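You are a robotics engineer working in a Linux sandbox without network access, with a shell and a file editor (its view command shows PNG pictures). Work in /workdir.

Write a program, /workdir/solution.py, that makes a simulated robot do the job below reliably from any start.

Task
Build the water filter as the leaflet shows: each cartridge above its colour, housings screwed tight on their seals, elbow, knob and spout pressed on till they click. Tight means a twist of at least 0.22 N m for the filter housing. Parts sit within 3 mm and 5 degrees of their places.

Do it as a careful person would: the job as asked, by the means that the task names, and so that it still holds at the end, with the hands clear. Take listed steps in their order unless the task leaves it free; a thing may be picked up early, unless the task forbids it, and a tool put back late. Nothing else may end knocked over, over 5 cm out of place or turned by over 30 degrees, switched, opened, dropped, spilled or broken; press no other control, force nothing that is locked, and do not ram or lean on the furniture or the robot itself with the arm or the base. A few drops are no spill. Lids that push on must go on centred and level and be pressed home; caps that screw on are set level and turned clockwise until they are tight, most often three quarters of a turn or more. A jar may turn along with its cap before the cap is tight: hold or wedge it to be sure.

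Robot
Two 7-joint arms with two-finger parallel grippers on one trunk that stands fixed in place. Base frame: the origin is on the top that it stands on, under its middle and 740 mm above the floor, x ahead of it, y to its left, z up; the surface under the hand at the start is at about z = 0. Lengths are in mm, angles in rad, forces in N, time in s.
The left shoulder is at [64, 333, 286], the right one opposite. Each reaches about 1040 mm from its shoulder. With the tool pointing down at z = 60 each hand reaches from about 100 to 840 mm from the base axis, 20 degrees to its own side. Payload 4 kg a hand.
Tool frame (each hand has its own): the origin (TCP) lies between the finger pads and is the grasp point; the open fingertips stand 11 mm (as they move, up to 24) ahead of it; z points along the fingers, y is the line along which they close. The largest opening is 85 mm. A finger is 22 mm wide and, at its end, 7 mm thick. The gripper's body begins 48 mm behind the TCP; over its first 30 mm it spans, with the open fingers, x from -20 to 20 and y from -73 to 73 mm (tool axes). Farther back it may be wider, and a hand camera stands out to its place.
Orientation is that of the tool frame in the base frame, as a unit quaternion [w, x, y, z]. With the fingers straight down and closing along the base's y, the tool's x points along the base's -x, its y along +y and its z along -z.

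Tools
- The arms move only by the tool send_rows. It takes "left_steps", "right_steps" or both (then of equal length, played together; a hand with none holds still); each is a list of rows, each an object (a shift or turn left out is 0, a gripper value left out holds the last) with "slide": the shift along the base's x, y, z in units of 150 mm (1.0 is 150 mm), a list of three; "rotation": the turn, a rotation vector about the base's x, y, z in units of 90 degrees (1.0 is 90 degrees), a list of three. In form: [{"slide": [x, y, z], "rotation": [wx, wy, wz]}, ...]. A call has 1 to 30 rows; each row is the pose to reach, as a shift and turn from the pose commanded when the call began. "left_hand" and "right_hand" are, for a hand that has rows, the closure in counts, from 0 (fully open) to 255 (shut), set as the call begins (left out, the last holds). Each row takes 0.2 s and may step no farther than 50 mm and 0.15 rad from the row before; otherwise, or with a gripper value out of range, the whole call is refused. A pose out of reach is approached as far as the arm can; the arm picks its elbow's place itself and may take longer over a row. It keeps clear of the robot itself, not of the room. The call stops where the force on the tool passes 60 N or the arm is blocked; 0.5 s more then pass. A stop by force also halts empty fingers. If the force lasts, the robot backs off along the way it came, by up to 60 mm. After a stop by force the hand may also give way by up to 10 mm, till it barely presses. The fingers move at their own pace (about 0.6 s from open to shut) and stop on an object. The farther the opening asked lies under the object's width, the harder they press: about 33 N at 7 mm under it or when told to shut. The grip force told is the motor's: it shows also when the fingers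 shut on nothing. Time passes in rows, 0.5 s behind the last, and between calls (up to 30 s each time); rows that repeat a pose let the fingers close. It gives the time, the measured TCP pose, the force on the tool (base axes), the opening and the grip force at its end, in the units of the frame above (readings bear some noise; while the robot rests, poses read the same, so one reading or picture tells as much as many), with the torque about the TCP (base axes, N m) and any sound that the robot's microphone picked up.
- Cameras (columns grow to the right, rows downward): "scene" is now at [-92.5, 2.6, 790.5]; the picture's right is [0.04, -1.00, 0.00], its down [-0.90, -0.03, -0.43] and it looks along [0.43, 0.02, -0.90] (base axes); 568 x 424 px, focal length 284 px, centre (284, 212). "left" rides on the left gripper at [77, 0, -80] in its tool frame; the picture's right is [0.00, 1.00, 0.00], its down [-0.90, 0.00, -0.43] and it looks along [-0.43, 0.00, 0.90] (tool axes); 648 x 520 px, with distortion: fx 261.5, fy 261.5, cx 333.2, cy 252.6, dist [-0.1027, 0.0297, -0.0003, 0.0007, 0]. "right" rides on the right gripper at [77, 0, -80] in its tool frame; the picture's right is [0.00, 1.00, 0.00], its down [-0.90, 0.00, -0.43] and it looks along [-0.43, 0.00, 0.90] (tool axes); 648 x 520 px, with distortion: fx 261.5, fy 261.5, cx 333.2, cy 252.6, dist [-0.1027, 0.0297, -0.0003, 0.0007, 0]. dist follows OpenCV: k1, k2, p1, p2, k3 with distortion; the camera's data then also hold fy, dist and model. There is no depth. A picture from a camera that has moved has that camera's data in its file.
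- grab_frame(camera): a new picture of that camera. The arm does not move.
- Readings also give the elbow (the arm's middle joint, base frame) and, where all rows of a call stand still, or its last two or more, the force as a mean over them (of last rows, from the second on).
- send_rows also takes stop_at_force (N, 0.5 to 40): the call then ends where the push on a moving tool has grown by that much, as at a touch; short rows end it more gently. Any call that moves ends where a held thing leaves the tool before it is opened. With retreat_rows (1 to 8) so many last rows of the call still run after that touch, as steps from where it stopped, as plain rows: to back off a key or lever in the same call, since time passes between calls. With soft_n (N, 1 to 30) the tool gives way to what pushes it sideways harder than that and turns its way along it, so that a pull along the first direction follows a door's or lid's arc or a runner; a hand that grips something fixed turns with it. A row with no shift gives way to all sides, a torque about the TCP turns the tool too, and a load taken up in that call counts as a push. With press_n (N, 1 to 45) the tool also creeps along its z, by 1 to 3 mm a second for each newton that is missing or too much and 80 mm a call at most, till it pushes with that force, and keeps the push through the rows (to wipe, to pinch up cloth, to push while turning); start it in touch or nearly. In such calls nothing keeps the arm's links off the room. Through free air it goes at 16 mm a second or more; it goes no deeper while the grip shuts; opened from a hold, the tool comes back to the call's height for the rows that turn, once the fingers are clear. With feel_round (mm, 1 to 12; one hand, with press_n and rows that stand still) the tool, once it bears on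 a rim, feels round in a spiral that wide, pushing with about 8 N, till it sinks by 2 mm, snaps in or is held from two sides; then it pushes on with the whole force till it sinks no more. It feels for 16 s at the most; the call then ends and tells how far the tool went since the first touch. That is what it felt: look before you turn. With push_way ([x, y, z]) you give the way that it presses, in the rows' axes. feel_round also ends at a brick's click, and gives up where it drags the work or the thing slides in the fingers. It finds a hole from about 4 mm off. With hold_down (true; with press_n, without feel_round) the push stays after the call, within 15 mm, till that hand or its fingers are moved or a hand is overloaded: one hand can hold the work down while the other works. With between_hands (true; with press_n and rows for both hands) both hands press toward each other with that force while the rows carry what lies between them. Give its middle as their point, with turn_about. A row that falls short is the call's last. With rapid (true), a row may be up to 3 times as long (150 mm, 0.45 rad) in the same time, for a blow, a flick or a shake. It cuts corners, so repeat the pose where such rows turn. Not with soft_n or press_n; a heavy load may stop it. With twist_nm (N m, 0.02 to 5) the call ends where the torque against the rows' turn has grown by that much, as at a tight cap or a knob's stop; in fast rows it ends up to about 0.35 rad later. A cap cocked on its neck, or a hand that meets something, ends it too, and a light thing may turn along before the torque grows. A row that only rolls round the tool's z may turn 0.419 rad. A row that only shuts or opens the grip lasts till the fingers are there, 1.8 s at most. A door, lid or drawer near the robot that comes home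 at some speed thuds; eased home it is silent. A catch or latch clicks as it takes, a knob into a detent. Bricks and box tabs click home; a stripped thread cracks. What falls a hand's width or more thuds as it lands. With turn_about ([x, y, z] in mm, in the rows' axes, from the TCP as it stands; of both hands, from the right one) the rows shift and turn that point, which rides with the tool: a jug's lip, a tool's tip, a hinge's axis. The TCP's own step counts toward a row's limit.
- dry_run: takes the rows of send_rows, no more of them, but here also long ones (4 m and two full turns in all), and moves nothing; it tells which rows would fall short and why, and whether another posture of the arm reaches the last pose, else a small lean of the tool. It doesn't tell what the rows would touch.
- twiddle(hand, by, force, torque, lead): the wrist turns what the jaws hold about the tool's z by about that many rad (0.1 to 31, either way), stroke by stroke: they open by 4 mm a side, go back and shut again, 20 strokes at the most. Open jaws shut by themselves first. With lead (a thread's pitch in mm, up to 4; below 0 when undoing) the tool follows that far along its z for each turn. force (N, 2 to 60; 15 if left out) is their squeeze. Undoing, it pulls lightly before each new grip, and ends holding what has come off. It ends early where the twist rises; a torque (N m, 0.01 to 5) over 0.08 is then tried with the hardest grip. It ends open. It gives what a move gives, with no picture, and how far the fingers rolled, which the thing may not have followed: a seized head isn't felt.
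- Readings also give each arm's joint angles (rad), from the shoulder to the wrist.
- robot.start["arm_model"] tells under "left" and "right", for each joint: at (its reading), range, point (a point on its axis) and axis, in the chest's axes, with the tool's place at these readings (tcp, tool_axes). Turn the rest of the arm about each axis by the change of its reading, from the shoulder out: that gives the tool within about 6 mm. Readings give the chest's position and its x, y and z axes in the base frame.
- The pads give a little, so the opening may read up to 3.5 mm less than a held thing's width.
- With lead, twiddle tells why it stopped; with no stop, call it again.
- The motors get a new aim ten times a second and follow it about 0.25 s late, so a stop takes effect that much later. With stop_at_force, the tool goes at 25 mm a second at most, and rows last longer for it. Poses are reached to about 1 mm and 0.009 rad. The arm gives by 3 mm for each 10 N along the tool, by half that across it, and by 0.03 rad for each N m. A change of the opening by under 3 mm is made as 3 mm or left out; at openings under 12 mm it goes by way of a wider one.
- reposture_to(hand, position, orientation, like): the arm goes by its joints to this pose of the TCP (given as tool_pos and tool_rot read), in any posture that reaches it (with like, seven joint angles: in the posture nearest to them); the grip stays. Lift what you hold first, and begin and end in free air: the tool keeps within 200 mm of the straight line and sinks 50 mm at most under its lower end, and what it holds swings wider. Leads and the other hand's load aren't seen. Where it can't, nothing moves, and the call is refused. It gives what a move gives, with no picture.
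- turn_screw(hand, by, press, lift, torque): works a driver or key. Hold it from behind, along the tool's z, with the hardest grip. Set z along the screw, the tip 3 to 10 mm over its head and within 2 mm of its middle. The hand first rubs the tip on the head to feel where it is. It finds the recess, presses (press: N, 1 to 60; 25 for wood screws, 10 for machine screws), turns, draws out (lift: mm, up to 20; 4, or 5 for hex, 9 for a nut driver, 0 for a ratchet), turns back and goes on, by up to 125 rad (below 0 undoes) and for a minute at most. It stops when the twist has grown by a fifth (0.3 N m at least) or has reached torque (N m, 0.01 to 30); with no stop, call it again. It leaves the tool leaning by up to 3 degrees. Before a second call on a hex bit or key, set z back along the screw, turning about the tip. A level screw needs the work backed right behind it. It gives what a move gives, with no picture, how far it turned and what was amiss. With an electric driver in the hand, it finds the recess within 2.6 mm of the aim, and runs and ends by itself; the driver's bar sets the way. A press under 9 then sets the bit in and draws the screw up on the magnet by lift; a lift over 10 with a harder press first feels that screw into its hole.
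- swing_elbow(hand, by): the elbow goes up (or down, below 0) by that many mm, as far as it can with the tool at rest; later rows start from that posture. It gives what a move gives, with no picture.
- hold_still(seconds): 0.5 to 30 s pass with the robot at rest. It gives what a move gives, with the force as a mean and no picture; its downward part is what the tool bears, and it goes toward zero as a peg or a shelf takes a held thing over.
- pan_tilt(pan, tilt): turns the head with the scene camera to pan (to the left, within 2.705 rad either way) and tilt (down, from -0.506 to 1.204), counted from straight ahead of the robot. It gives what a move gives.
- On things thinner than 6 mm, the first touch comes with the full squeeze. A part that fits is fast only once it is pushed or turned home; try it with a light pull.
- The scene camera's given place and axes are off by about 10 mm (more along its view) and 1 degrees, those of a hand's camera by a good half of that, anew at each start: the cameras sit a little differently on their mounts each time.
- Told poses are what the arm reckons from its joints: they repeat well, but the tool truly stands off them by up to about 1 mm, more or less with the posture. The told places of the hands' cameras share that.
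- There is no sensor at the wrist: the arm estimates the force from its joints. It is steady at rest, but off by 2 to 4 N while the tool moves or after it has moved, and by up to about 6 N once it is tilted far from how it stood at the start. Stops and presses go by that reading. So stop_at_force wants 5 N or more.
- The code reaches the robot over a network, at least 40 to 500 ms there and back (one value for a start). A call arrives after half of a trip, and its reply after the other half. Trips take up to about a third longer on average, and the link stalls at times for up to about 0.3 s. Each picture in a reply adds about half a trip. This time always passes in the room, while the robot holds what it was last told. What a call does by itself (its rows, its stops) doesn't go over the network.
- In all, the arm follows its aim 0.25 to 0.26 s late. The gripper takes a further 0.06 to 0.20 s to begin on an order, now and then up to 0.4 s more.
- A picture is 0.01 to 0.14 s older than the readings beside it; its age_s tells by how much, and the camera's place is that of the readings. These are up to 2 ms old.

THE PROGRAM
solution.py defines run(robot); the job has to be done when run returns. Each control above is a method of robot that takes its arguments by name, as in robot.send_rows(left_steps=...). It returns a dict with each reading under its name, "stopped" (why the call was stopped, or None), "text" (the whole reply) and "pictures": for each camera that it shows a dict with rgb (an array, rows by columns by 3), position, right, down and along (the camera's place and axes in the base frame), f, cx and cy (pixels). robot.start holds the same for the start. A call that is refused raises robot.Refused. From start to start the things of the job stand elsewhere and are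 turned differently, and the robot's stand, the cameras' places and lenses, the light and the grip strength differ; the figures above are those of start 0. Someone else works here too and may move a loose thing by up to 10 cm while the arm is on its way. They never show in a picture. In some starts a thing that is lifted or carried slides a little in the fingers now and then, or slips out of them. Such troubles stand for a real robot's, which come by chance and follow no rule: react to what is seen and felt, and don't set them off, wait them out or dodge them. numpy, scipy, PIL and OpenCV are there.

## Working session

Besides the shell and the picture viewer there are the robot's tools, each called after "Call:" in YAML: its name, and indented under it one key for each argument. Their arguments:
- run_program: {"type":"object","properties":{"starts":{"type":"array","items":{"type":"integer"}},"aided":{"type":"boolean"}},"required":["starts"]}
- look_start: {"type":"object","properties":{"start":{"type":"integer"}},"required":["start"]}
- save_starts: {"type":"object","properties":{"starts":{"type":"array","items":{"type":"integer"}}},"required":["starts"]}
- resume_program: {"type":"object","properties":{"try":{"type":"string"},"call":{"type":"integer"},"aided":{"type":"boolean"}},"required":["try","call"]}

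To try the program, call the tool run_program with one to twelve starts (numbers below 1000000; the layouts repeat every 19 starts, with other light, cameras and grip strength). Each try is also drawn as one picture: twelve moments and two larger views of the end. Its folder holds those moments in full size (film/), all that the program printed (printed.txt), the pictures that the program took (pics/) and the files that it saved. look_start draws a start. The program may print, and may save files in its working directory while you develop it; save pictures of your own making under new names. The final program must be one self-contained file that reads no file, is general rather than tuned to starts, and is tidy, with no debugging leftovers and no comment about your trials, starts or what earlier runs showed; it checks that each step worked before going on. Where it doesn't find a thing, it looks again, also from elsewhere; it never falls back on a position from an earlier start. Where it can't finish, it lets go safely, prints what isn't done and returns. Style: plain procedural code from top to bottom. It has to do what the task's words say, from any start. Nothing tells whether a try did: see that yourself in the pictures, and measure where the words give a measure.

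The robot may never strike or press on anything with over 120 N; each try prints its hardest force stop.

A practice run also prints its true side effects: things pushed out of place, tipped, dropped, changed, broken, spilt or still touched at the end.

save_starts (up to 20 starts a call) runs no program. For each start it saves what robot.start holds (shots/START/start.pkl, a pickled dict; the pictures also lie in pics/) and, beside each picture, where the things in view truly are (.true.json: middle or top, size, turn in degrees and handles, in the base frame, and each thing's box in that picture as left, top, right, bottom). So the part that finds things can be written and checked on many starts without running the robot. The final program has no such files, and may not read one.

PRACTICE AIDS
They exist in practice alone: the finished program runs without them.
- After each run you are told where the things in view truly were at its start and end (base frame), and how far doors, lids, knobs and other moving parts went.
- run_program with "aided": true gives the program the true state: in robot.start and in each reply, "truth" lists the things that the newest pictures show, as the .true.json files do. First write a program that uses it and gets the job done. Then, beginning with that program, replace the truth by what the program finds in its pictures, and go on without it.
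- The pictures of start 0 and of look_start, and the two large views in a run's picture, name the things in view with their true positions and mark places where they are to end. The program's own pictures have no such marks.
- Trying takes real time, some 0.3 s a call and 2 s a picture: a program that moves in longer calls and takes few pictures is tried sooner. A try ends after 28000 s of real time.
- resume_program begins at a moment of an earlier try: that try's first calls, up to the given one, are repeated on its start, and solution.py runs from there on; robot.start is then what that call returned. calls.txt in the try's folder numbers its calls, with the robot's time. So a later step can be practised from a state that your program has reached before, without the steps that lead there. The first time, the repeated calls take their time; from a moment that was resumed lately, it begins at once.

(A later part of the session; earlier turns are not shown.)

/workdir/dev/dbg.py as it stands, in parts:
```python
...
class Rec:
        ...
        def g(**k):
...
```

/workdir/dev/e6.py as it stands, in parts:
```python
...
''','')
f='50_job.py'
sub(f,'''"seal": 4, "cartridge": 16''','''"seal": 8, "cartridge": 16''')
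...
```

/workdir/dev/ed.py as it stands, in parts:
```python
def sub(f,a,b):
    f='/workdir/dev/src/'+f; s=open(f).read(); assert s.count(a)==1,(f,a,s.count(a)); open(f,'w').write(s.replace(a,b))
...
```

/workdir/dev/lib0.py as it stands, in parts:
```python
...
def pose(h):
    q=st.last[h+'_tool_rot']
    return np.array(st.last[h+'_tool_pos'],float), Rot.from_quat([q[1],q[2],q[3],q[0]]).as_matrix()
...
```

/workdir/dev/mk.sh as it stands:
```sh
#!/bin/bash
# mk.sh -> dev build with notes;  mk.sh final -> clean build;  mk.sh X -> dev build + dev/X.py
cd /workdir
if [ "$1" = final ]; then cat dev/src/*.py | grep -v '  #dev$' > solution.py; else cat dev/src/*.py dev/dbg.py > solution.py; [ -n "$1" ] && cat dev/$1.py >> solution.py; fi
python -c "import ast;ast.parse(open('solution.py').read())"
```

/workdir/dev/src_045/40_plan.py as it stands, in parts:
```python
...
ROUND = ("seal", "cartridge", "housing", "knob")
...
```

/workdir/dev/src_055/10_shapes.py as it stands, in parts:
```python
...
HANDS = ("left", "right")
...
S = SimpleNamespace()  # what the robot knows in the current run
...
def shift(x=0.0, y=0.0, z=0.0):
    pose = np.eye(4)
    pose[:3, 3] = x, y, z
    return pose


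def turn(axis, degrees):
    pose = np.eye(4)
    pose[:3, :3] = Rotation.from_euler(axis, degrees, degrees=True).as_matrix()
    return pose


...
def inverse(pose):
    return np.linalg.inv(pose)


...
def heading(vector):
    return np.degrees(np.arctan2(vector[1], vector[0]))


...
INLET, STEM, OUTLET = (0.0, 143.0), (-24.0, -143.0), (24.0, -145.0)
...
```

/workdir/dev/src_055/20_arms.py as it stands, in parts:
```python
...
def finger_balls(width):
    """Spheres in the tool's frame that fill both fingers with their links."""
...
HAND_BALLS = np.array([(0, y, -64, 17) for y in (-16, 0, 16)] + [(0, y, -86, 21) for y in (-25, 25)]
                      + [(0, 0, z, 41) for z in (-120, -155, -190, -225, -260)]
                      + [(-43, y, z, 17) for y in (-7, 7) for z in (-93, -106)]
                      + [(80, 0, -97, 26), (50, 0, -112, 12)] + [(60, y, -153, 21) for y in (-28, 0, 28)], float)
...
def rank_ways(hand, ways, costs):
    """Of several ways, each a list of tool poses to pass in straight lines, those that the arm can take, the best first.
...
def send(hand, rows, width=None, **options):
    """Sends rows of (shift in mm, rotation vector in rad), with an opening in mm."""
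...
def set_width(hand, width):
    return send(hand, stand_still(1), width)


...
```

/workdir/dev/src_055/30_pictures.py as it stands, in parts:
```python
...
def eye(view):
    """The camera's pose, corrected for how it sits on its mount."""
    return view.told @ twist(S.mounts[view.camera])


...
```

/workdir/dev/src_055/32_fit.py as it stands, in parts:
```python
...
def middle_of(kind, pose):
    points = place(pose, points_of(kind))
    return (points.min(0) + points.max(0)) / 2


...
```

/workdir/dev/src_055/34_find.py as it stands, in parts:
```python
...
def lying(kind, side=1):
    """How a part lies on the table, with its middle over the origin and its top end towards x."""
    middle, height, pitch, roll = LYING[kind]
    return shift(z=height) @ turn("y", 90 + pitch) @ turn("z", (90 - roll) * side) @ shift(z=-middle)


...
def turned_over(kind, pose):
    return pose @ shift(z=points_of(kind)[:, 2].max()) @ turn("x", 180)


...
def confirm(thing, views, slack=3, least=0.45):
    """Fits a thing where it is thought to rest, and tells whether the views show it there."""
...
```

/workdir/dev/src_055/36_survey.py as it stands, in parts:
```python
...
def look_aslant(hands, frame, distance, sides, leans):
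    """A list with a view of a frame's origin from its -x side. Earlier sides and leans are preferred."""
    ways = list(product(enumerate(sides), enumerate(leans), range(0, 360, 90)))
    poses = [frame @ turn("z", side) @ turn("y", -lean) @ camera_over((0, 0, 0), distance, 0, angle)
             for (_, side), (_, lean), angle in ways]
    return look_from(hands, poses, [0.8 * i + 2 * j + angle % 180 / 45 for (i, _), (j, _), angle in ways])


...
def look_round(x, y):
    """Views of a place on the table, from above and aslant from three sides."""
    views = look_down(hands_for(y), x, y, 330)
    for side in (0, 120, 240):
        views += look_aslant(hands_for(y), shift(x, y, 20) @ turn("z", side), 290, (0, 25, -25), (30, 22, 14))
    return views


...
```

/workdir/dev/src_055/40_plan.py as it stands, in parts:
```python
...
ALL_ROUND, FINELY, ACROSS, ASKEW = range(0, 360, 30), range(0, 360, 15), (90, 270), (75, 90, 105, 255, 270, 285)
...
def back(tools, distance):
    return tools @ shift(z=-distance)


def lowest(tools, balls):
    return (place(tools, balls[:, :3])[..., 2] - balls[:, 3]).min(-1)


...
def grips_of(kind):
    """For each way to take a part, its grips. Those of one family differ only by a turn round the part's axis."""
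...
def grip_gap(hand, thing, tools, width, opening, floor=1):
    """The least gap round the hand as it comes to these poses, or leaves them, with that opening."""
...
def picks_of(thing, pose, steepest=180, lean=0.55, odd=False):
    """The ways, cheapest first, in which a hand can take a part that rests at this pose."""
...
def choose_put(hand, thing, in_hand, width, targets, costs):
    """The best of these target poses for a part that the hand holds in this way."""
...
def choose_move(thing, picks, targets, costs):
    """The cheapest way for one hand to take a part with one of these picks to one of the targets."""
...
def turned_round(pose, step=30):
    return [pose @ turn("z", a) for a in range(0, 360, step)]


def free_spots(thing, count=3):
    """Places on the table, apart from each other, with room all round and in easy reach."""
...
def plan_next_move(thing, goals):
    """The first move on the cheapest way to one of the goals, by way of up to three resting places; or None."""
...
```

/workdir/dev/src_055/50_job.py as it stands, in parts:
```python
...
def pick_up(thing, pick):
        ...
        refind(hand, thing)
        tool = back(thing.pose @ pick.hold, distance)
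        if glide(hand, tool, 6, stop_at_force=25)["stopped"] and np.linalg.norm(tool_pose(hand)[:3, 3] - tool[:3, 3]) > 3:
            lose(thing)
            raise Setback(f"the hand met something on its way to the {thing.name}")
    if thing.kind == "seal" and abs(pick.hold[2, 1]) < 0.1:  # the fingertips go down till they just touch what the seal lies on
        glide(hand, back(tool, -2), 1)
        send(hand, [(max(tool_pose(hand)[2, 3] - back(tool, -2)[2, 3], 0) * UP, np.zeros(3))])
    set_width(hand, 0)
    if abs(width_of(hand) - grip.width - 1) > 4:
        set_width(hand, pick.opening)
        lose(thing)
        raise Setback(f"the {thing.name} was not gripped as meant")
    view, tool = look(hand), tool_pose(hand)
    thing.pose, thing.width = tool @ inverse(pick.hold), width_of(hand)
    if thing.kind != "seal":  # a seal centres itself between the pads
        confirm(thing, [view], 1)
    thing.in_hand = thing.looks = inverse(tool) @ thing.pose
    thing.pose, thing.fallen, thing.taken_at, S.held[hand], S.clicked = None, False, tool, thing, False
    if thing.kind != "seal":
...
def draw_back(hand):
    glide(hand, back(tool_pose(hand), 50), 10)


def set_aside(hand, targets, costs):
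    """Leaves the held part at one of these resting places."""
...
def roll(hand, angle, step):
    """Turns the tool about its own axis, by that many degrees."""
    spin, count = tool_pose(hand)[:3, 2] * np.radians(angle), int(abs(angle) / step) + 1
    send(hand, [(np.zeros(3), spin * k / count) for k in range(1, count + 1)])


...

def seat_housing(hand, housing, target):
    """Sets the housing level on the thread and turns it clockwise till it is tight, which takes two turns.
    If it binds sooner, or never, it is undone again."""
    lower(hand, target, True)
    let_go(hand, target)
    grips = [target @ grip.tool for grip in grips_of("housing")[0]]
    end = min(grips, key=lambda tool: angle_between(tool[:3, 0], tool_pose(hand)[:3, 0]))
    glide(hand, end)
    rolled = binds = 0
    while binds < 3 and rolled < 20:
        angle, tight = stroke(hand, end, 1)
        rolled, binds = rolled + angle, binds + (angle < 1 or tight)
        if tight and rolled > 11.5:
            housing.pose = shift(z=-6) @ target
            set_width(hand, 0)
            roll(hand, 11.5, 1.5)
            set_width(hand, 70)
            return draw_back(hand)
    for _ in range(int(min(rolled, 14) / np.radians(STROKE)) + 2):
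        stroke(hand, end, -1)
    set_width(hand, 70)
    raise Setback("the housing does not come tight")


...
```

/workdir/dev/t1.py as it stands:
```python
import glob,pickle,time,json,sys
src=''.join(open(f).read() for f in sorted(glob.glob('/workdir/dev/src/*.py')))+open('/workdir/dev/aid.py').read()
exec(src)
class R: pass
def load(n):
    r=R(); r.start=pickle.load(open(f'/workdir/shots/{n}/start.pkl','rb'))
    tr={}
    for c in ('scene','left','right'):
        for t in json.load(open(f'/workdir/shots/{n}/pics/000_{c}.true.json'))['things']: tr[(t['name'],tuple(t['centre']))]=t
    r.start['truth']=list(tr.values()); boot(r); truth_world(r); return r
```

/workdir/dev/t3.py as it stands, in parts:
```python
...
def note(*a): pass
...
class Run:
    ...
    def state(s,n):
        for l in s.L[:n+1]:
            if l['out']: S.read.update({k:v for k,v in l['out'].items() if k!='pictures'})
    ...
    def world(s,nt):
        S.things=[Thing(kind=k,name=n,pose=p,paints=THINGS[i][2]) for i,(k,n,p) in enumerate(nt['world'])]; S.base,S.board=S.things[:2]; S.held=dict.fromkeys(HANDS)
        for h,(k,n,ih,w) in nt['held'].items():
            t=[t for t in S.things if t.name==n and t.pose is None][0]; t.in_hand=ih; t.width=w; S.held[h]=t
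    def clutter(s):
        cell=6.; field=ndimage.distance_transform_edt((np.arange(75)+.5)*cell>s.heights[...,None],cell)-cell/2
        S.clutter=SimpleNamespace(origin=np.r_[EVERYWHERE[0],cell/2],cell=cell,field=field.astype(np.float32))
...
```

```bash
cd /workdir/dev; cat src/40_plan.py
```

```text
# ---------------------------------------------------------------- choosing grips

RISE = {"seal": 35, "cartridge": 40, "housing": 105, "knob": 35, "elbow": 35, "spout": 35}  # start of the way down
STEEPEST = {"seal": 0, "cartridge": 55, "housing": 0, "knob": 45, "elbow": 45, "spout": 75}  # tilt of the last grip
STROKE = 90  # degrees by which a housing is screwed on at a time
# Ways to take a part: the frame of the pinch, the width there, how far the pinch lies behind the fingertips, how far
# a slanting hand is set aside, the fingers' tilts from the frame's z, the hand's turns round that axis, and a cost.
ALL_ROUND, FINELY, ACROSS, ASKEW = range(0, 360, 30), range(0, 360, 15), (90, 270), (75, 90, 105, 255, 270, 285)
TAKES = {
    "seal": [(shift(0, 22.5, 2.5) @ turn("x", -lean), 5, bite, 0, (0,), ALL_ROUND, cost)
             for lean, bite, cost in ((0, 2.2, 0), (20, 3, 0), (30, 3.2, 1.5))],
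    "cartridge": [(shift(z=68), 33, 14, 0, (0, 20), ALL_ROUND, 0), (shift(z=60), 33, 12, 0, (40, 55, 70, 90), FINELY, 0),
                  (shift(z=40), 33, 12, 0, (90, 110, 130), FINELY, 1)],
    "housing": [(shift(z=76), 49, 13, 0, (0,), ALL_ROUND, 0), (shift(z=62), 49, 13, 0, (35, 45, 60, 75), FINELY, 0),
                (shift(z=48), 49, 13, 0, (90, 105, 120, 135), FINELY, 0)],
    "knob": [(shift(z=14), 26, 8, 0, (0, 20), ALL_ROUND, 0), (shift(z=13), 26, 7, 3, (32, 45, 60), ALL_ROUND, 0.5),
             (shift(z=12), 26, 8, 3, (90, 115, 135), ALL_ROUND, 1)],
    "elbow": [(shift(8.75, 0, 32.5), 34.5, 12, 0, (0, 15), ACROSS, 0), (shift(z=30), 17, 10, 0, (0,), (0, 180), 0.5),
              (shift(8.75, 0, 32.5), 34.5, 8, 8.5, (30, 45, 65, 90, 115, 135), ACROSS, 0.3),
              (shift(z=20.6) @ turn("y", 90), 41.3, 8, 6, (50, 70, 90, 110, 130), ACROSS, 1.5)],
    "spout": [(shift(z=28), 23, 9, 5.5, (45, 60, 75, 90, 105, 120, 135), ASKEW, 0),
              (shift(z=30), 23, 8, 0, (50, 70), (0, 30, 60, 120, 150, 210, 240, 300, 330), 1),
              *[(shift(x, 0, z), 9, 7, 4, (70, 90, 110), ASKEW, 8 + x / 20) for x, z in ((0, 59), (0, 85), (52, 95))]],
}


def back(tools, distance):
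    return tools @ shift(z=-distance)


def lowest(tools, balls):
    return (place(tools, balls[:, :3])[..., 2] - balls[:, 3]).min(-1)


@cache
def grips_of(kind):
    """For each way to take a part, its grips. Those of one family differ only by a turn round the part's axis."""
    lists = []
    for frame, width, bite, aside, tilts, turns, cost in TAKES[kind]:
        grips, bulk = [], hand_balls(width + 9)
        bulk = bulk[bulk[:, 2] < -15]
        for tilt, flip, a in product(tilts, (0, 180), turns):
            pinch = turn("z", a) @ frame if kind in ROUND else frame @ turn("z", a)
            tool = pinch @ turn("y", 180 - tilt) @ shift(aside * np.cos(np.radians(tilt)), 0, bite - tip_reach(width)) @ turn("z", flip)
            centres = np.array([place(back(tool, distance), bulk[:, :3]) for distance in (0, 15, 30)])
            gap = min((depth_field(piece, np.eye(4), centres) - bulk[:, 3]).min() for piece in SHAPES[kind])
            if gap > 1 and (tilt or not flip or kind == "seal"):
                grips.append(SimpleNamespace(tool=tool, width=width, bite=bite, tilt=tilt, cost=cost + tilt / 45,
                                             family=(len(lists), tilt, flip, a * (kind not in ROUND))))
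        lists.append(grips)
    return lists


def odd_grips(kind, pose):
    """Like grips_of, for a part that is hemmed in at this pose: pinches of any piece of it, anywhere and at any slant."""
    pinches = [(frame_along(place(pose @ piece.pose, z * UP[None])[0], (pose @ piece.pose)[:3, 2]), 2 * piece.half[0])
               for piece in SHAPES[kind] if piece.half[1] > 3.5
               for z in np.arange(-(piece.half[1] // 9), piece.half[1] // 9 + 1) * 7]
    angles = np.array(list(product(FINELY, range(0, 181, 15), (0, 180))))
    turns = np.tile(np.eye(4), (len(angles), 1, 1))
    turns[:, :3, :3] = Rotation.from_euler("ZYZ", angles, degrees=True).as_matrix()
    ways = [(frame @ turns, width) for frame, width in pinches]
    if kind == "cartridge":  # end to end
        ways.append((pose @ shift(z=40) @ turn("x", 90) @ np.array([turn("y", a) for a in FINELY]), 80))
    lists = []
    for frames, width in ways:
        frames, balls = frames[(frames[:, 2, 2] < -0.2) & (np.abs(frames[:, 2, 1]) < 0.55)], hand_balls(width + 3)
        tools = np.vstack([inverse(pose) @ frames @ shift(aside, 0, 7 - tip_reach(width)) for aside in (0, -7, 7)])
        centres = np.hstack([place(back(tools, distance), balls[:, :3]) for distance in (0, 15)])
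        gaps = np.min([(depth_field(piece, np.eye(4), centres) - np.tile(balls[:, 3], 2)).min(1) for piece in SHAPES[kind]], 0)
        lists.append([SimpleNamespace(tool=tools[k], width=width, bite=7, tilt=180, family=(len(lists), k % 3),
                                      cost=2 * (k >= len(frames)) + 20 / width + 2 * (pose[2] @ tools[k, :, 2]) + 2)
                      for k in np.flatnonzero(gaps > 0)])
    return lists


def grip_gap(hand, thing, tools, width, opening, floor=1):
    """The least gap round the hand as it comes to these poses, or leaves them, with that opening."""
    if thing.kind == "seal":  # the fingertips may touch what it lies on
        tools = shift(z=3) @ tools
    wide = hand_balls(min(opening, OPEN))
    gap = np.where((lowest(tools, np.vstack([wide, finger_balls(width)])) > floor) & (tools[:, 2, 2] < 0.1), FAR, -1.0)
    for distance in (0, 20, 45):
        alive = np.flatnonzero(gap > 0)
        if len(alive):
            centres = place(back(tools[alive], distance), wide[:, :3])
            gap[alive] = np.minimum.reduce([gap[alive], room_gap(centres, wide[:, 3], thing, table=False),
                                            trunk_gap(centres, wide[:, 3], BESIDE[hand])])
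    return gap


def picks_of(thing, pose, steepest=180, lean=0.55, odd=False):
    """The ways, cheapest first, in which a hand can take a part that rests at this pose."""
    picks = {}
    for grips, hand in product(odd_grips(thing.kind, pose) if odd else grips_of(thing.kind), HANDS):
        grips = [grip for grip in grips if grip.tilt <= steepest and (pose[2] @ grip.tool[:, 2]) < 0.1
                 and abs(pose[2] @ grip.tool[:, 1]) < (lean if abs(pose[2, 2]) < 0.995 or thing.kind == "seal" else 0.2)]
        if not grips:
            continue
        tools, width = pose @ np.array([grip.tool for grip in grips]), grips[0].width
        floor = lowest(tools, np.vstack([finger_balls(min(width + 15, OPEN)), finger_balls(width)]))
        shy = np.clip((1.3 - floor) / np.maximum(-tools[:, 2, 2], 0.1), 0, max(grips[0].bite - 4, 0))  # of the table
        tools[:, :3, 3] -= shy[:, None] * tools[:, :3, 2]
        costs, openings = np.full(len(grips), np.inf), np.zeros(len(grips))
        for spare, extra in ((13, 0),) if thing.kind == "seal" else ((24, 0), (15, 0.5), (9, 1.5), (6, 4))[odd:3 + odd]:
            gap = grip_gap(hand, thing, tools, width, width + spare)
            cost = np.where(gap > 1.5, extra + 0.3 * np.maximum(10 - gap, 0), np.inf)
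            openings[cost < costs] = width + spare
            costs = np.minimum(costs, cost)
        costs += [grip.cost for grip in grips] + 4 * np.abs(tools[:, 2, 1]) + 0.1 * shy
        clear = np.argsort(costs)[:min(np.isfinite(costs).sum(), 30 if odd else len(costs))]
        for cost, index, joints in rank_ways(hand, [[back(t, 50), t, shift(z=50) @ t] for t in tools[clear]], costs[clear]):
            k = clear[index]
            picks.setdefault((hand, grips[k].family), SimpleNamespace(
                hand=hand, grip=grips[k], hold=back(grips[k].tool, shy[k]), opening=openings[k], joints=joints, cost=cost))
    return sorted(picks.values(), key=lambda pick: pick.cost)


def hooked(target, in_hand, tilt, beyond):
    """The tool's pose that holds a seal over a neck with its far side tilted down and set out beyond the neck,
    and with the inner fingertip just above the rim."""
    hold = inverse(in_hand)
    pinch = turn("z", heading(hold[:3, 3])) @ shift(24)
    tool = target @ pinch @ shift(-beyond) @ turn("y", -tilt) @ inverse(pinch) @ hold
    tip = np.array([(x, y * np.sign(in_hand[1, 3]), tip_reach(7)) for x in (-11, 11) for y in (3.6, 10.6)])
    return shift(z=target[2, 3] - place(tool, tip)[:, 2].min()) @ tool


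def choose_put(hand, thing, in_hand, width, targets, costs):
    """The best of these target poses for a part that the hand holds in this way."""
    tools = np.array(targets) @ inverse(in_hand)
    ends = np.array([hooked(target, in_hand, 7, 0) for target in targets]) if thing.kind == "seal" else tools
    gap = grip_gap(hand, thing, ends, width, width + 9, -1)
    clear = np.flatnonzero(gap > 1.5)
    rolls = (0, -STROKE / 2, -STROKE, -STROKE / 2) if thing.kind == "housing" and targets[0][2, 3] > DECK else (0,)
    ways = [[shift(z=RISE[thing.kind]) @ t, *[end @ turn("z", angle) for angle in rolls], back(end, 50)]
            for t, end in zip(tools[clear], ends[clear])]
    for cost, index, joints in rank_ways(hand, ways, (costs + 0.3 * np.maximum(10 - gap, 0))[clear]):
        return SimpleNamespace(target=targets[clear[index]], joints=joints, cost=cost)
    return None


def choose_move(thing, picks, targets, costs):
    """The cheapest way for one hand to take a part with one of these picks to one of the targets."""
    best = None
    for pick in picks:
        if best and pick.cost + min(costs) + 1 > best.cost:
            break
        put = choose_put(pick.hand, thing, inverse(pick.hold), pick.grip.width, targets, costs)
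        if put and (not best or pick.cost + put.cost < best.cost):
            best = SimpleNamespace(pick=pick, targets=targets, costs=costs, cost=pick.cost + put.cost, last=False)
    return best


def turned_round(pose, step=30):
    return [pose @ turn("z", a) for a in range(0, 360, step)]


def free_spots(thing, count=3):
    """Places on the table, apart from each other, with room all round and in easy reach."""
    x, y = (v.ravel() for v in np.meshgrid(np.arange(130, 520, 15.0), S.base.pose[1, 3] + np.arange(-400, 360, 15.0)))
    room = np.full(len(x), np.inf)
    for z in (5, 40, 110):
        centres = np.c_[x, y, np.full(len(x), z)][:, None]
        gaps = [np.minimum(room_gap(centres, r, thing, table=False), trunk_gap(centres, r + 40)) for r in (0, FAR)]
        room = np.minimum(room, np.where(gaps[0] < FAR, gaps[0], FAR + gaps[1]))
    reach = np.array([np.hypot(x - 60, y - side) for side in (330, -330)])
    score = (room - 0.15 * np.maximum(reach - 620, 0).sum(0) - 0.2 * np.maximum(330 - reach, 0).sum(0)
             - 0.02 * np.linalg.norm(np.c_[x, y] - S.base.pose[:2, 3], axis=1))
    score[room < 45] = -np.inf
    spots = []
    while len(spots) < count and np.isfinite(score.max()):
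        best = np.argmax(score)
        spots.append(shift(x[best], y[best]))
        score[np.hypot(x - x[best], y - y[best]) < 110] = -np.inf
    return spots


def rests(thing, pose):
    """Where a part can be left between two grips: upright places, then ones where it lies on the same side as at
    this pose. Each is a list of like poses."""
    spots = free_spots(thing)
    if thing.kind == "seal":
        return [turned_round(shift(z=7) @ spot) for spot in spots], []
    if thing.kind in ROUND:
        upright = [turned_round(spot) for spot in spots]
    else:
        taken = [other.pose[:3, 3] for other in S.things if other.pose is not None and other is not thing]
        stands = [S.board.pose @ shift(0, y, STAND_TOP - STEM_LENGTH) for y in STANDS]
        upright = [[turned] for stand in stands for turned in turned_round(stand, 45)
                   if all(np.linalg.norm(stand[:3, 3] - point) > 15 for point in taken)]
    flat = [turned @ lying(thing.kind, 1 if pose[2, 1] * lying(thing.kind)[2, 1] > -0.5 else -1)
            for spot in spots for turned in turned_round(spot, 45)]
    return upright, [turned_round(rest, 180 if thing.kind in ROUND else 360) for rest in flat]


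def resting_places(thing, pose):
    """All poses at which a part may be left for a while, and their costs. As a last resort it is let down
    turned as it is at this pose, to settle as it will."""
    upright, flat = rests(thing, pose)
    as_it_is = shift(*-middle_of(thing.kind, pose)[:2], -place(pose, points_of(thing.kind))[:, 2].min()) @ pose
    spares = [[turned @ as_it_is for turned in turned_round(shift(z=z) @ spot, 45)] for z in (0, 9) for spot in free_spots(thing)]
    groups = (upright, 0 if thing.kind in ROUND else 8), (flat, 4), (spares[:len(spares) // 2], 20), (spares[len(spares) // 2:], 26)
    places = [(rest, cost) for group, cost in groups for poses in group for rest in poses]
    return [rest for rest, _ in places], np.array([cost for _, cost in places], float)


def plan_clearing(thing):
    """A move that takes a part from where it is to a free place, or None."""
    targets, costs = resting_places(thing, thing.pose)
    for odd in (False, True) if targets else ():
        move = choose_move(thing, picks_of(thing, thing.pose, odd=odd)[:12], targets, costs)
        if move:
            return move
    return None


def shove_starts(thing, frame, opening):
    """Tool poses with the fingertips just behind a part, to shove it along the frame's x, and their costs."""
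    ways = np.array(list(product((0, -10, 10, -17, 17, -25, 25), (0, -15, 15, -30, 30), range(0, 360, 90), (0, -4, 4, -8, 8))))
    tools, fingers = np.tile(np.eye(4), (len(ways), 1, 1)), finger_balls(opening)
    tools[:, :3, :3], tools[:, 1, 3] = Rotation.from_euler("XYZ", ways[:, :3] + (0, 180, 0), degrees=True).as_matrix(), ways[:, 3]
    tools = back(frame @ tools, tip_reach(opening))
    tools[:, 2, 3] += max(place(thing.pose, points_of(thing.kind))[:, 2].min(), 0) + 2.5 - lowest(tools, fingers)
    for _ in range(45):
        centres = place(tools, fingers[:, :3])
        gaps = np.min([(depth_field(piece, thing.pose, centres) - fingers[:, 3]).min(1) for piece in SHAPES[thing.kind]], 0)
        tools[gaps < 4, :3, 3] -= 2 * frame[:3, 0]
    return tools, np.abs(ways) @ (0.03, 0.03, 0, 0.15) + ways[:, 2] % 180 / 45 + 2 * (opening == 0)


def plan_shove(thing):
    """For a part that no grip fits: a shove over the table to where it has more room, or None."""
    points, balls, lengths = place(thing.pose, points_of(thing.kind)), balls_of(thing.kind), np.arange(15, 181, 15.0)
    middle = np.average(place(thing.pose, balls[:, :3]), 0, balls[:, 3] ** 2)
    snug, shoves = min(room_gap(points[None], 0, thing, table=False)[0], 0) - 1, []
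    for angle, opening in product(heading(S.base.pose[:3, 0]) + np.arange(0, 360, 15), (14, 0)):
        frame = shift(*middle) @ turn("z", angle)
        slides = lengths[:, None, None] * frame[:3, 0]
        free = np.cumprod(room_gap(points + slides, 0, thing, table=False) > snug).sum()
        if free < 2:
            continue
        (tools, costs), column = shove_starts(thing, frame, opening), middle + np.outer((20, 60, 110), UP)
        for slide in np.vstack([np.zeros(3), slides[:free, 0]]):
            gap = grip_gap("left" if middle[1] > 0 else "right", thing, shift(*slide) @ tools, opening, opening)
            tools, costs = tools[gap > 1.5], np.maximum(costs, costs - 0.3 * (gap - 6))[gap > 1.5]
            if not len(tools):
                break
            room = room_gap((column + slide)[:, None], 30, thing, table=False).mean()
            if np.linalg.norm(slide) > 20:
                shoves.append((costs.min() + 0.03 * np.linalg.norm(slide) - 0.3 * room, slide, opening, tools, costs))
    fallback = None
    for _, slide, opening, tools, costs in sorted(shoves, key=lambda shove: shove[0])[:25]:
        order = np.argsort(costs)[:20]
        ways = [[back(tool, 50), tool, shift(*slide) @ tool, back(shift(*slide) @ tool, 50)] for tool in tools[order]]
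        options = [(cost, hand, tools[order[index]], joints) for hand in HANDS
                   for cost, index, joints in rank_ways(hand, ways, costs[order])[:1]]
        if options:
            _, hand, tool, joints = min(options, key=lambda option: option[0])
            shove = SimpleNamespace(hand=hand, tool=tool, joints=joints, opening=opening, slide=slide)
            if len(picks_of(thing, shift(*slide) @ thing.pose)) > 1:
                return shove
            fallback = fallback or shove
    return fallback


def gets_walled_in(thing):
    """Whether a part lies so near the base that it could not be gripped once the housings stand."""
    if (np.abs(place(inverse(S.base.pose), middle_of(thing.kind, thing.pose)[None])[0, :2]) > (160, 210)).any():
        return False
    furniture = S.furniture
    S.furniture = furniture + [turned([(27.2, DECK), (27.2, 131)], S.base.pose @ shift(y=y)) for y in NECKS]
    picks, S.furniture = picks_of(thing, thing.pose), furniture
    return len(picks) < 2


def plan_next_move(thing, goals):
    """The first move on the cheapest way to one of the goals, by way of up to three resting places; or None."""
    picks = picks_of(thing, thing.pose)
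    targets, costs, steepest = goals, np.zeros(len(goals)), STEEPEST[thing.kind]
    best = choose_move(thing, [pick for pick in picks if pick.grip.tilt <= steepest], targets, costs)
    if best:
        best.last = True
    upright, flat = rests(thing, thing.pose)
    for level, places in enumerate((upright + flat * (thing.kind == "spout"), flat, upright + flat), 1):
        if not picks or best and best.cost < picks[0].cost + 8 * level:
            break
        onward = []
        for poses in sorted(places, key=lambda poses: S.dice.random())[:24]:
            move = len(onward) < 6 and choose_move(thing, picks_of(thing, poses[0], steepest, 0.2)[:8], targets, costs)
            if move:
                onward.append((poses, move.cost + 5))
        if onward:
            targets = [pose for poses, _ in onward for pose in poses]
            costs, steepest = np.array([cost for poses, cost in onward for _ in poses]), 90
            move = choose_move(thing, picks, targets, costs)
            best = move if move and (not best or move.cost < best.cost) else best
    return best
```

```bash
cd /workdir/dev; cat > /tmp/e.py <<'E'
from ed import *
sub('50_job.py','''    send(hand, [(np.zeros(3), spin * k / count) for k in range(1, count + 1)])
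''','''    return send(hand, [(np.zeros(3), spin * k / count) for k in range(1, count + 1)])
''')
sub('50_job.py','''def seat_housing(hand, housing, target):''','''def wrench(hand):
    """Turns a housing on with the hardest grip, until the wrist has borne well over the twist that counts as tight."""
    for _ in range(3):
        set_width(hand, 0)
        borne = roll(hand, 11.5, 1.5)[hand + "_torque"][2]
        eased = set_width(hand, 70)[hand + "_torque"][2]
        note(f"wrench {borne - eased:.2f}")  #dev
        if borne - eased > 0.6:
            return
        roll(hand, -11.5, 15)


def seat_housing(hand, housing, target):''')
sub('50_job.py','''            set_width(hand, 0)
            roll(hand, 11.5, 1.5)
            set_width(hand, 70)
            return draw_back(hand)''','''            wrench(hand)
            return draw_back(hand)''')
E
PYTHONPATH=. python /tmp/e.py; grep -n -E "move knob|seated" ../runs/055_start104/dbg.txt | cut -c1-150 | tail -5; cat t3.py | head -40
```

```text
275: 696 p696 1286.1 seated housing 0.00 at 363.8,-23.9,85.0 tilt 0.0 yaw 0.6 | err -0.2,0.1,0.0 true tilt 0 yaw 76.0
276: 696 p696 1286.1 move knob right (0, 0, 0, 0) open 50.0 last True cost 1.2
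290: 725 p725 1325.4 seated knob 0.00 at 340.1,-81.6,49.5 tilt 0.0 yaw 60.6 | err 0.1,0.4,-0.5 true tilt 0 yaw 82.0
333: 914 p914 1601.7 seated elbow 0.00 at 353.5,204.6,57.1 tilt 0.0 yaw -179.7 | err -0.5,0.6,0.1 true tilt 0 yaw -90.0
350: 995 p995 1730.1 seated spout 0.00 at 366.0,-84.0,101.0 tilt 0.0 yaw -179.1 | err -0.0,0.0,0.0 true tilt 0 yaw -90.0
# viewer for runs made with dev/dbg.py
exec(open('/workdir/dev/t2.py').read())
import re,os
def note(*a): pass
def note_call(*a): pass
class Run:
    def __init__(s,name):
        s.dir=glob.glob(f'/workdir/runs/{name}')[0]; s.L=pickle.load(open(s.dir+'/log.pkl','rb')); r=R(); r.start=s.L[0]['out']
        if 'arm_model' not in r.start: r.start['arm_model']=pickle.load(open('/workdir/shots/0/start.pkl','rb'))['arm_model']
        begin(r); S.wall=500; S.furniture=[]
        if os.path.exists(s.dir+'/notes.pkl'):
            d=pickle.load(open(s.dir+'/notes.pkl','rb')); s.notes=d['notes']; S.mounts=d['mounts']; S.wall=d['wall']; S.base_place=d['base_place']; s.heights=d['heights']
        else:
            l=[l for l in open(s.dir+'/dbg.txt') if ' mounts ' in l][0]; S.mounts=eval(l[l.index('{'):l.index('}')+1],{'array':np.array})
        s.pics=[i for i,l in enumerate(s.L) if l['name']=='grab_frame']
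        for i in s.pics[:16]: s.view(i)
    def state(s,n):
        for l in s.L[:n+1]:
            if l['out']: S.read.update({k:v for k,v in l['out'].items() if k!='pictures'})
    def view(s,n):
        s.state(n); (c,p),=s.L[n]['out']['pictures'].items(); v=make_view(c,{**p,'rgb':cv2.imdecode(p['rgb'],1)}); v.truth=s.L[n]['out'].get('truth'); return v
    def world(s,nt):
        S.things=[Thing(kind=k,name=n,pose=p,paints=THINGS[i][2]) for i,(k,n,p) in enumerate(nt['world'])]; S.base,S.board=S.things[:2]; S.held=dict.fromkeys(HANDS)
        for h,(k,n,ih,w) in nt['held'].items():
            t=[t for t in S.things if t.name==n and t.pose is None][0]; t.in_hand=ih; t.width=w; S.held[h]=t
    def clutter(s):
        cell=6.; field=ndimage.distance_transform_edt((np.arange(75)+.5)*cell>s.heights[...,None],cell)-cell/2
        S.clutter=SimpleNamespace(origin=np.r_[EVERYWHERE[0],cell/2],cell=cell,field=field.astype(np.float32))
    def show(s,pic,pat='',scale=2,pad=30,crop=True):
        nts=[nt for nt in s.notes if nt['pic']==pic and re.search(pat,nt['text']+' '+nt['name']) and nt['pose'] is not None]
        if nts: s.world(nts[-1])
        v=s.view(pic); T=[]
        for nt in nts:
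            c=[t for t in S.things if t.name==nt['name']]; t=min(c,key=lambda t:-1 if t.pose is None else np.linalg.norm(t.pose[:3,3]-nt['pose'][:3,3])); T.append((t,nt['pose']))
        im=cv2.resize(v.rgb,None,fx=scale,fy=scale,interpolation=cv2.INTER_CUBIC); al=[]
        for t,p in T:
            e=edges_of(v,t,p,2)
            if e:
                al.append(e.spots)
                for u,o,w in zip(e.spots,e.offsets,e.weights): cv2.circle(im,tuple(int(round(x)) for x in (u+.5)*scale-.5),1,(255,0,0) if w>.5 and abs(o)<1.2 else (255,255,0),-1)
```

```bash
cd /workdir/dev; cat > x7.py <<'E'
exec(open('/workdir/dev/resume.py').read())
FROM=('055_start104',696)
def body():
    k=S.things[8]
    for rest in (lying('knob'), turned_over('knob',np.eye(4))):
        targets=[t@rest for spot in free_spots(k) for t in turned_round(spot,45)]
        targets=[t@turn('z',a) for t in targets for a in (0,180)]
        move=choose_move(k,picks_of(k,k.pose),targets,np.zeros(len(targets)))
        note(f'move {move and move.pick.grip.family}')
        pick_up(k,move.pick); set_aside(move.pick.hand,move.targets,move.costs)
        v=look_round(*k.pose[:2,3]); confirm(k,v); note('LOOKED',k,k.pose,0)
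        for side in range(0,360,90):
            look_aslant(HANDS,shift(*middle_of('knob',k.pose))@turn('z',heading(k.pose[:3,2])+side),200,(0,25,-25),(45,35,25)); note('SIDE',k,k.pose,0)
E
./mk.sh x7
```

```text
(no output)
```

Call:
resume_program:
  try: "055_start104"
  call: 696
  aided: true

```text
start 104: the program crashed; ended at 1286 s after 0 calls; force stops 0; side effects: none; picture: runs/057_start104/film.png
truly, at the start (base frame, mm): housing seal middle [256.0, 164.0, 19.0], turned -91.0 degrees; sediment cartridge middle [42.0, -188.0, 40.0], turned 129.0 degrees; housing seal middle [254.0, 79.0, 19.0], turned -91.0 degrees; carbon cartridge middle [146.0, -1.0, 40.0], turned 163.0 degrees; housing seal middle [253.0, -6.0, 19.0], turned -91.0 degrees; mineral cartridge middle [453.0, 205.0, 40.0], turned 147.0 degrees; filter housing middle [348.0, 316.0, 26.0], turned 180.0 degrees; filter housing middle [140.0, 197.0, 26.0], turned 55.0 degrees; filter housing middle [191.0, 365.0, 26.0], turned 33.0 degrees; inlet elbow middle [265.0, 433.0, 8.0], turned 150.0 degrees; valve knob middle [428.0, -154.0, 12.0], turned 20.0 degrees; swivel spout middle [112.0, -147.0, 9.0], turned 48.0 degrees; filter base middle [365.0, 60.0, 25.0], turned -90.0 degrees; seal board middle [254.0, 79.0, 12.0], turned -91.0 degrees; filter leaflet middle [605.0, 116.0, 133.0], turned -94.0 degrees; tap cover middle [400.0, -335.0, 19.0], turned -90.0 degrees
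truly, at the end (base frame, mm): housing seal middle [364.0, -25.0, 36.0], turned -91.0 degrees; sediment cartridge middle [363.0, 146.0, 74.0], turned 170.0 degrees; housing seal middle [363.0, 147.0, 36.0], turned -58.0 degrees; carbon cartridge middle [364.0, 61.0, 74.0], turned -148.0 degrees; housing seal middle [363.0, 62.0, 36.0], turned -56.0 degrees; mineral cartridge middle [363.0, -24.0, 74.0], turned 119.0 degrees; filter housing middle [363.0, 146.0, 85.0], turned -170.0 degrees; filter housing middle [364.0, -24.0, 85.0], turned 76.0 degrees; filter housing middle [364.0, 61.0, 85.0], turned 122.0 degrees; inlet elbow middle [265.0, 433.0, 8.0], turned 150.0 degrees; valve knob middle [428.0, -154.0, 12.0], turned 20.0 degrees; swivel spout middle [112.0, -147.0, 9.0], turned 48.0 degrees; filter base middle [364.0, 61.0, 25.0], turned -90.0 degrees; seal board middle [255.0, 79.0, 12.0], turned -91.0 degrees; filter leaflet middle [605.0, 116.0, 133.0], turned -94.0 degrees; tap cover middle [400.0, -335.0, 19.0], turned -90.0 degrees
Traceback (most recent call last):
  File "<string>", line 22, in run
  File "solution.py", line 2378, in body
    pick_up(k,move.pick); set_aside(move.pick.hand,move.targets,move.costs)
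              ^^^^^^^^^
AttributeError: 'NoneType' object has no attribute 'pick'
```

```bash
cd /workdir/dev; ./mk.sh; cat t2.py | head -30; cat > k1.py <<'E'
exec(open('/workdir/dev/t3.py').read())
import time
r=Run('055_start104'); r.state(696); nt=[t for t in r.notes if t['n']<=696][-1]; r.world(nt); r.clutter(); S.furniture=[]
k=S.things[8]; p0=k.pose
picks=picks_of(k,k.pose); print([(p.hand,p.grip.family,round(p.cost,1)) for p in picks])
print([ (g.family) for l in grips_of('knob') for g in l][::12])
goals=turned_round(S.base.pose@shift(*STEM,39))
for name,pose in (('lying',shift(*p0[:2,3])@turn('z',30)@lying('knob')),('lying2',shift(*p0[:2,3])@turn('z',200)@lying('knob')),('over',shift(*p0[:2,3])@turned_over('knob',np.eye(4)))):
    k.pose=pose; t=time.time(); picks=picks_of(k,pose); print(name,[(p.hand,p.grip.family,round(p.cost,1)) for p in picks])
    m=plan_next_move(k,goals); print('  ->',m and (m.pick.hand,m.pick.grip.family,m.last,round(m.cost,1),m.targets[0][2]),time.time()-t)
E
python k1.py
```

```text
exec(open('/workdir/dev/t1.py').read())
SURV=['023_start0','023_start3']+[f'024_start{s}' for s in (1,2,4,9,10,12,14,17)]
def vload(run):
    """views of a logged run; S.true = things by truth"""
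    L=pickle.load(open(f'/workdir/runs/{run}/log.pkl','rb')); r=R(); r.start=L[0]['out']; boot(r)
    S.tints={c:[] for c in ('scene',*HANDS)}; S.mounts={c:np.zeros(6) for c in ('scene',*HANDS)}
    V=[]; tr={}
    for l in L:
        o=l['out']
        if not o: continue
        if l['name']!='grab_frame': S.read.update({k:v for k,v in o.items() if k!='pictures'})
        for t in o.get('truth') or []:
            if not any(u['name']==t['name'] and np.linalg.norm(np.subtract(u['centre'],t['centre']))<4 for u in tr.values()): tr[len(tr)]=t
        for c,p in (o.get('pictures') or {}).items(): V.append(make_view(c,p)); V[-1].truth=o.get('truth')
    S.raw=list(tr.values()); S.true=truth_things(S.raw)
    return V
def save(f,im): cv2.imwrite(f,np.ascontiguousarray(np.clip(im,0,255).astype(np.uint8)[:,:,::-1] if im.ndim==3 else np.clip(im,0,255).astype(np.uint8)))
def tile(ims,c):
    h=max(i.shape[0] for i in ims); w=max(i.shape[1] for i in ims); o=np.zeros((h*((len(ims)+c-1)//c),w*c,3),np.uint8)
    for k,i in enumerate(ims): o[k//c*h:k//c*h+i.shape[0],k%c*w:k%c*w+i.shape[1]]=np.clip(i if i.ndim==3 else i[...,None],0,255)
    return o
def overlay(v,things,scale=3,reach=2,crop=True,pad=20):
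    im=cv2.resize(v.rgb,None,fx=scale,fy=scale,interpolation=cv2.INTER_CUBIC); al=[]
    for t in things:
        e=edges_of(v,t,t.pose,reach)
        if e:
            al.append(e.spots)
            for u,n,o,w in zip(e.spots,e.normals,e.offsets,e.weights):
                cv2.circle(im,tuple(int(round(x)) for x in (u+.5)*scale-.5),1,(255,0,0) if w>.5 and abs(o)<1.2 else (255,255,0),-1)
    if crop and al:
[('right', (0, 0, 0, 0), np.float64(0.5)), ('left', (0, 0, 0, 0), np.float64(0.9)), ('right', (0, 20, 180, 0), np.float64(1.0)), ('right', (0, 20, 0, 0), np.float64(1.1)), ('left', (0, 20, 0, 0), np.float64(1.5)), ('left', (0, 20, 180, 0), np.float64(1.6)), ('right', (1, 32, 180, 0), np.float64(2.1)), ('right', (1, 32, 0, 0), np.float64(2.5)), ('left', (1, 32, 180, 0), np.float64(2.7)), ('left', (1, 32, 0, 0), np.float64(2.7))]
[(0, 0, 0, 0), (0, 20, 0, 0), (0, 20, 180, 0), (1, 32, 0, 0), (1, 32, 180, 0), (1, 45, 0, 0), (1, 45, 180, 0), (1, 60, 0, 0), (1, 60, 180, 0), (2, 90, 0, 0), (2, 90, 180, 0), (2, 115, 0, 0), (2, 115, 180, 0), (2, 135, 0, 0), (2, 135, 180, 0)]
lying [('right', (2, 90, 0, 0), np.float64(3.6)), ('right', (2, 90, 180, 0), np.float64(3.8)), ('left', (2, 90, 180, 0), np.float64(3.9)), ('left', (2, 90, 0, 0), np.float64(4.3)), ('left', (2, 115, 0, 0), np.float64(4.9)), ('left', (2, 115, 180, 0), np.float64(5.2)), ('right', (2, 115, 0, 0), np.float64(5.9)), ('right', (2, 115, 180, 0), np.float64(6.1)), ('left', (2, 135, 0, 0), np.float64(6.3)), ('left', (2, 135, 180, 0), np.float64(6.6))]
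  -> ('right', (2, 90, 180, 0), False, np.float64(20.3), array([-0. ,  1. ,  0. , 13.2])) 6.567770481109619
lying2 [('left', (1, 60, 180, 0), np.float64(3.1)), ('left', (1, 45, 180, 0), np.float64(3.2)), ('left', (1, 45, 0, 0), np.float64(3.4)), ('left', (1, 60, 0, 0), np.float64(3.5)), ('right', (2, 90, 180, 0), np.float64(3.5)), ('right', (2, 90, 0, 0), np.float64(3.9)), ('left', (2, 90, 0, 0), np.float64(3.9)), ('left', (2, 90, 180, 0), np.float64(4.3)), ('right', (2, 115, 180, 0), np.float64(5.4)), ('left', (2, 115, 180, 0), np.float64(5.8))]
  -> ('left', (1, 45, 0, 0), True, np.float64(6.3), array([-0.,  0.,  1., 39.])) 0.522127628326416
over []
  -> None 0.06350469589233398
```

```bash
cd /workdir/dev; cat > k1.py <<'E'
exec(open('/workdir/dev/t3.py').read())
import time
r=Run('055_start104'); r.state(696); nt=[t for t in r.notes if t['n']<=696][-1]; r.world(nt); r.clutter(); S.furniture=[]
k=S.things[8]; p0=k.pose; print(p0)
for pose in (p0,shift(*p0[:2,3])@lying('knob')):
  for l in grips_of('knob')[1:]:
    for g in l:
        t=(pose@g.tool)[None]
        if g.tilt in(32,45,135) and t[0,2,2]<0 and abs(t[0,2,1])<.2:
            fb=np.vstack([finger_balls(41),finger_balls(26)])
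            print(g.family,round(heading(t[0,:3,2])),'fing %.1f hand %.1f'%(lowest(t,fb)[0],lowest(t,HAND_BALLS)[0]),grip_gap('right',k,t,26,41),len(rank_ways('right',[[back(t[0],50),t[0]]],np.zeros(1))))
E
python k1.py | awk 'NR<5 || NR%3==0' | head -50
```

```text
[[   1.     -0.01   -0.    427.86]
 [   0.01    1.     -0.   -153.84]
 [   0.      0.      1.      0.  ]
 [   0.      0.      0.      1.  ]]
(1, 32, 0, 0) 30 fing -0.1 hand 40.4 [-1.] 0
(1, 32, 0, 0) 120 fing -0.1 hand 40.4 [-1.] 1
(1, 32, 0, 0) -150 fing -0.1 hand 40.4 [-1.] 0
(1, 32, 0, 0) -60 fing -0.1 hand 40.4 [-1.] 1
(1, 32, 180, 0) 30 fing -0.1 hand 63.8 [-1.] 0
(1, 32, 180, 0) 120 fing -0.1 hand 63.8 [-1.] 1
(1, 32, 180, 0) -150 fing -0.1 hand 63.8 [-1.] 0
(1, 32, 180, 0) -60 fing -0.1 hand 63.8 [-1.] 1
(1, 45, 0, 0) 30 fing -1.2 hand 9.9 [-1.] 0
(1, 45, 0, 0) 120 fing -1.2 hand 9.9 [-1.] 1
(1, 45, 0, 0) -150 fing -1.2 hand 9.9 [-1.] 0
(1, 45, 0, 0) -60 fing -1.2 hand 9.9 [-1.] 1
(1, 45, 180, 0) 30 fing -1.2 hand 42.3 [-1.] 0
(1, 45, 180, 0) 120 fing -1.2 hand 42.3 [-1.] 1
(1, 45, 180, 0) -150 fing -1.2 hand 42.3 [-1.] 0
(1, 45, 180, 0) -60 fing -1.2 hand 42.3 [-1.] 1
(1, 32, 180, 0) -180 fing 2.3 hand -17.8 [-1.] 0
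(2, 135, 0, 0) 0 fing 1.3 hand 12.4 [0.24] 0
```

```bash
cd /workdir/dev; cat > /tmp/e.py <<'E'
from ed import *
sub('40_plan.py','''(shift(z=13), 26, 7, 3, (32, 45, 60), ALL_ROUND, 0.5),
             (shift(z=12), 26, 8, 3, (90, 115, 135), ALL_ROUND, 1)],''','''(shift(z=14), 26, 6, 0, (32, 45, 60), ALL_ROUND, 0.5),
             (shift(z=12), 26, 8, 0, (90,), ALL_ROUND, 1), (shift(z=9), 26, 6, 0, (120, 135, 160), ALL_ROUND, 1)],''')
E
PYTHONPATH=. python /tmp/e.py; ./mk.sh; cat > k1.py <<'E'
exec(open('/workdir/dev/t3.py').read())
import time
r=Run('055_start104'); r.state(696); nt=[t for t in r.notes if t['n']<=696][-1]; r.world(nt); r.clutter(); S.furniture=[]
k=S.things[8]; p0=k.pose
goals=turned_round(S.base.pose@shift(*STEM,39))
for name,pose in (('up',p0),('lying',shift(*p0[:2,3])@turn('z',30)@lying('knob')),('lying2',shift(*p0[:2,3])@turn('z',200)@lying('knob')),('over',shift(*p0[:2,3])@turned_over('knob',np.eye(4)))):
    k.pose=pose; t=time.time(); picks=picks_of(k,pose); print(name,sorted({p.grip.tilt for p in picks}))
    for i in range(4):
        m=plan_next_move(k,goals); print('  ->',m and (m.pick.hand,m.pick.grip.family,m.last,round(m.cost,1),m.targets[0][2]),time.time()-t)
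        if not m or m.last: break
        k.pose=choose_put(m.pick.hand,k,inverse(m.pick.hold),26,m.targets,m.costs).target
E
python k1.py; ./mk.sh x7
```

```text
up [0, 20, 32, 45]
  -> ('right', (0, 0, 0, 0), True, np.float64(1.2), array([-0.,  0.,  1., 39.])) 1.761444091796875
lying [90, 120, 135]
  -> ('right', (2, 90, 0, 0), False, np.float64(19.4), array([-0. ,  1. ,  0. , 13.2])) 5.522195339202881
  -> ('right', (1, 45, 0, 0), True, np.float64(4.4), array([-0.,  0.,  1., 39.])) 5.96156907081604
lying2 [45, 60, 90]
  -> ('left', (1, 45, 0, 0), True, np.float64(5.6), array([-0.,  0.,  1., 39.])) 0.5629856586456299
over [135, 160]
  -> None 6.869647979736328
```

```bash
cd /workdir/dev; cat > /tmp/e.py <<'E'
from ed import *
sub('40_plan.py','''    return upright, [turned_round(rest, 180 if thing.kind in ROUND else 360) for rest in flat]''','''    step = 360 if thing.kind not in ROUND else 30 if pose[2, 2] < -0.9 else 180
    return upright, [turned_round(rest, step) for rest in flat]''')
E
PYTHONPATH=. python /tmp/e.py; ./mk.sh; python k1.py; sed -i 's/for a in (0,180)\]/for a in range(0,360,30)]/' x7.py; ./mk.sh x7
```

```text
up [0, 20, 32, 45]
  -> ('right', (0, 0, 0, 0), True, np.float64(1.2), array([-0.,  0.,  1., 39.])) 1.7677216529846191
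lying [90, 120, 135]
  -> ('right', (2, 90, 0, 0), False, np.float64(19.4), array([-0. ,  1. ,  0. , 13.2])) 5.582568645477295
  -> ('right', (1, 45, 0, 0), True, np.float64(4.4), array([-0.,  0.,  1., 39.])) 6.017735242843628
lying2 [45, 60, 90]
  -> ('left', (1, 45, 0, 0), True, np.float64(5.6), array([-0.,  0.,  1., 39.])) 0.5567705631256104
over [135, 160]
  -> ('right', (3, 135, 0, 0), False, np.float64(21.8), array([-0. ,  1. ,  0. , 13.2])) 5.671878099441528
  -> ('left', (1, 45, 0, 0), True, np.float64(5.1), array([-0.,  0.,  1., 39.])) 6.0695579051971436
```

Call:
resume_program:
  try: "055_start104"
  call: 696
  aided: true

```text
start 104: the program ran to its end; ended at 1608 s after 227 calls; force stops 0; side effects: none; picture: runs/058_start104/film.png
truly, at the start (base frame, mm): housing seal middle [256.0, 164.0, 19.0], turned -91.0 degrees; sediment cartridge middle [42.0, -188.0, 40.0], turned 129.0 degrees; housing seal middle [254.0, 79.0, 19.0], turned -91.0 degrees; carbon cartridge middle [146.0, -1.0, 40.0], turned 163.0 degrees; housing seal middle [253.0, -6.0, 19.0], turned -91.0 degrees; mineral cartridge middle [453.0, 205.0, 40.0], turned 147.0 degrees; filter housing middle [348.0, 316.0, 26.0], turned 180.0 degrees; filter housing middle [140.0, 197.0, 26.0], turned 55.0 degrees; filter housing middle [191.0, 365.0, 26.0], turned 33.0 degrees; inlet elbow middle [265.0, 433.0, 8.0], turned 150.0 degrees; valve knob middle [428.0, -154.0, 12.0], turned 20.0 degrees; swivel spout middle [112.0, -147.0, 9.0], turned 48.0 degrees; filter base middle [365.0, 60.0, 25.0], turned -90.0 degrees; seal board middle [254.0, 79.0, 12.0], turned -91.0 degrees; filter leaflet middle [605.0, 116.0, 133.0], turned -94.0 degrees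; tap cover middle [400.0, -335.0, 19.0], turned -90.0 degrees
truly, at the end (base frame, mm): housing seal middle [364.0, -25.0, 36.0], turned -91.0 degrees; sediment cartridge middle [363.0, 146.0, 74.0], turned 170.0 degrees; housing seal middle [363.0, 147.0, 36.0], turned -58.0 degrees; carbon cartridge middle [364.0, 61.0, 74.0], turned -148.0 degrees; housing seal middle [363.0, 62.0, 36.0], turned -56.0 degrees; mineral cartridge middle [363.0, -24.0, 74.0], turned 119.0 degrees; filter housing middle [363.0, 146.0, 85.0], turned -170.0 degrees; filter housing middle [364.0, -24.0, 85.0], turned 76.0 degrees; filter housing middle [364.0, 61.0, 85.0], turned 122.0 degrees; valve knob middle [372.0, -190.0, 12.0], turned 73.0 degrees; swivel spout middle [112.0, -147.0, 9.0], turned 48.0 degrees; tap cover middle [400.0, -335.0, 19.0], turned -90.0 degrees; knurled clamp ring middle [320.0, -340.0, 12.0], turned -90.0 degrees; new tap cartridge middle [243.0, -345.0, 37.0], turned -90.0 degrees; filter base middle [364.0, 61.0, 25.0], turned -90.0 degrees; tap handle middle [450.0, -445.0, 13.0], turned -90.0 degrees
```

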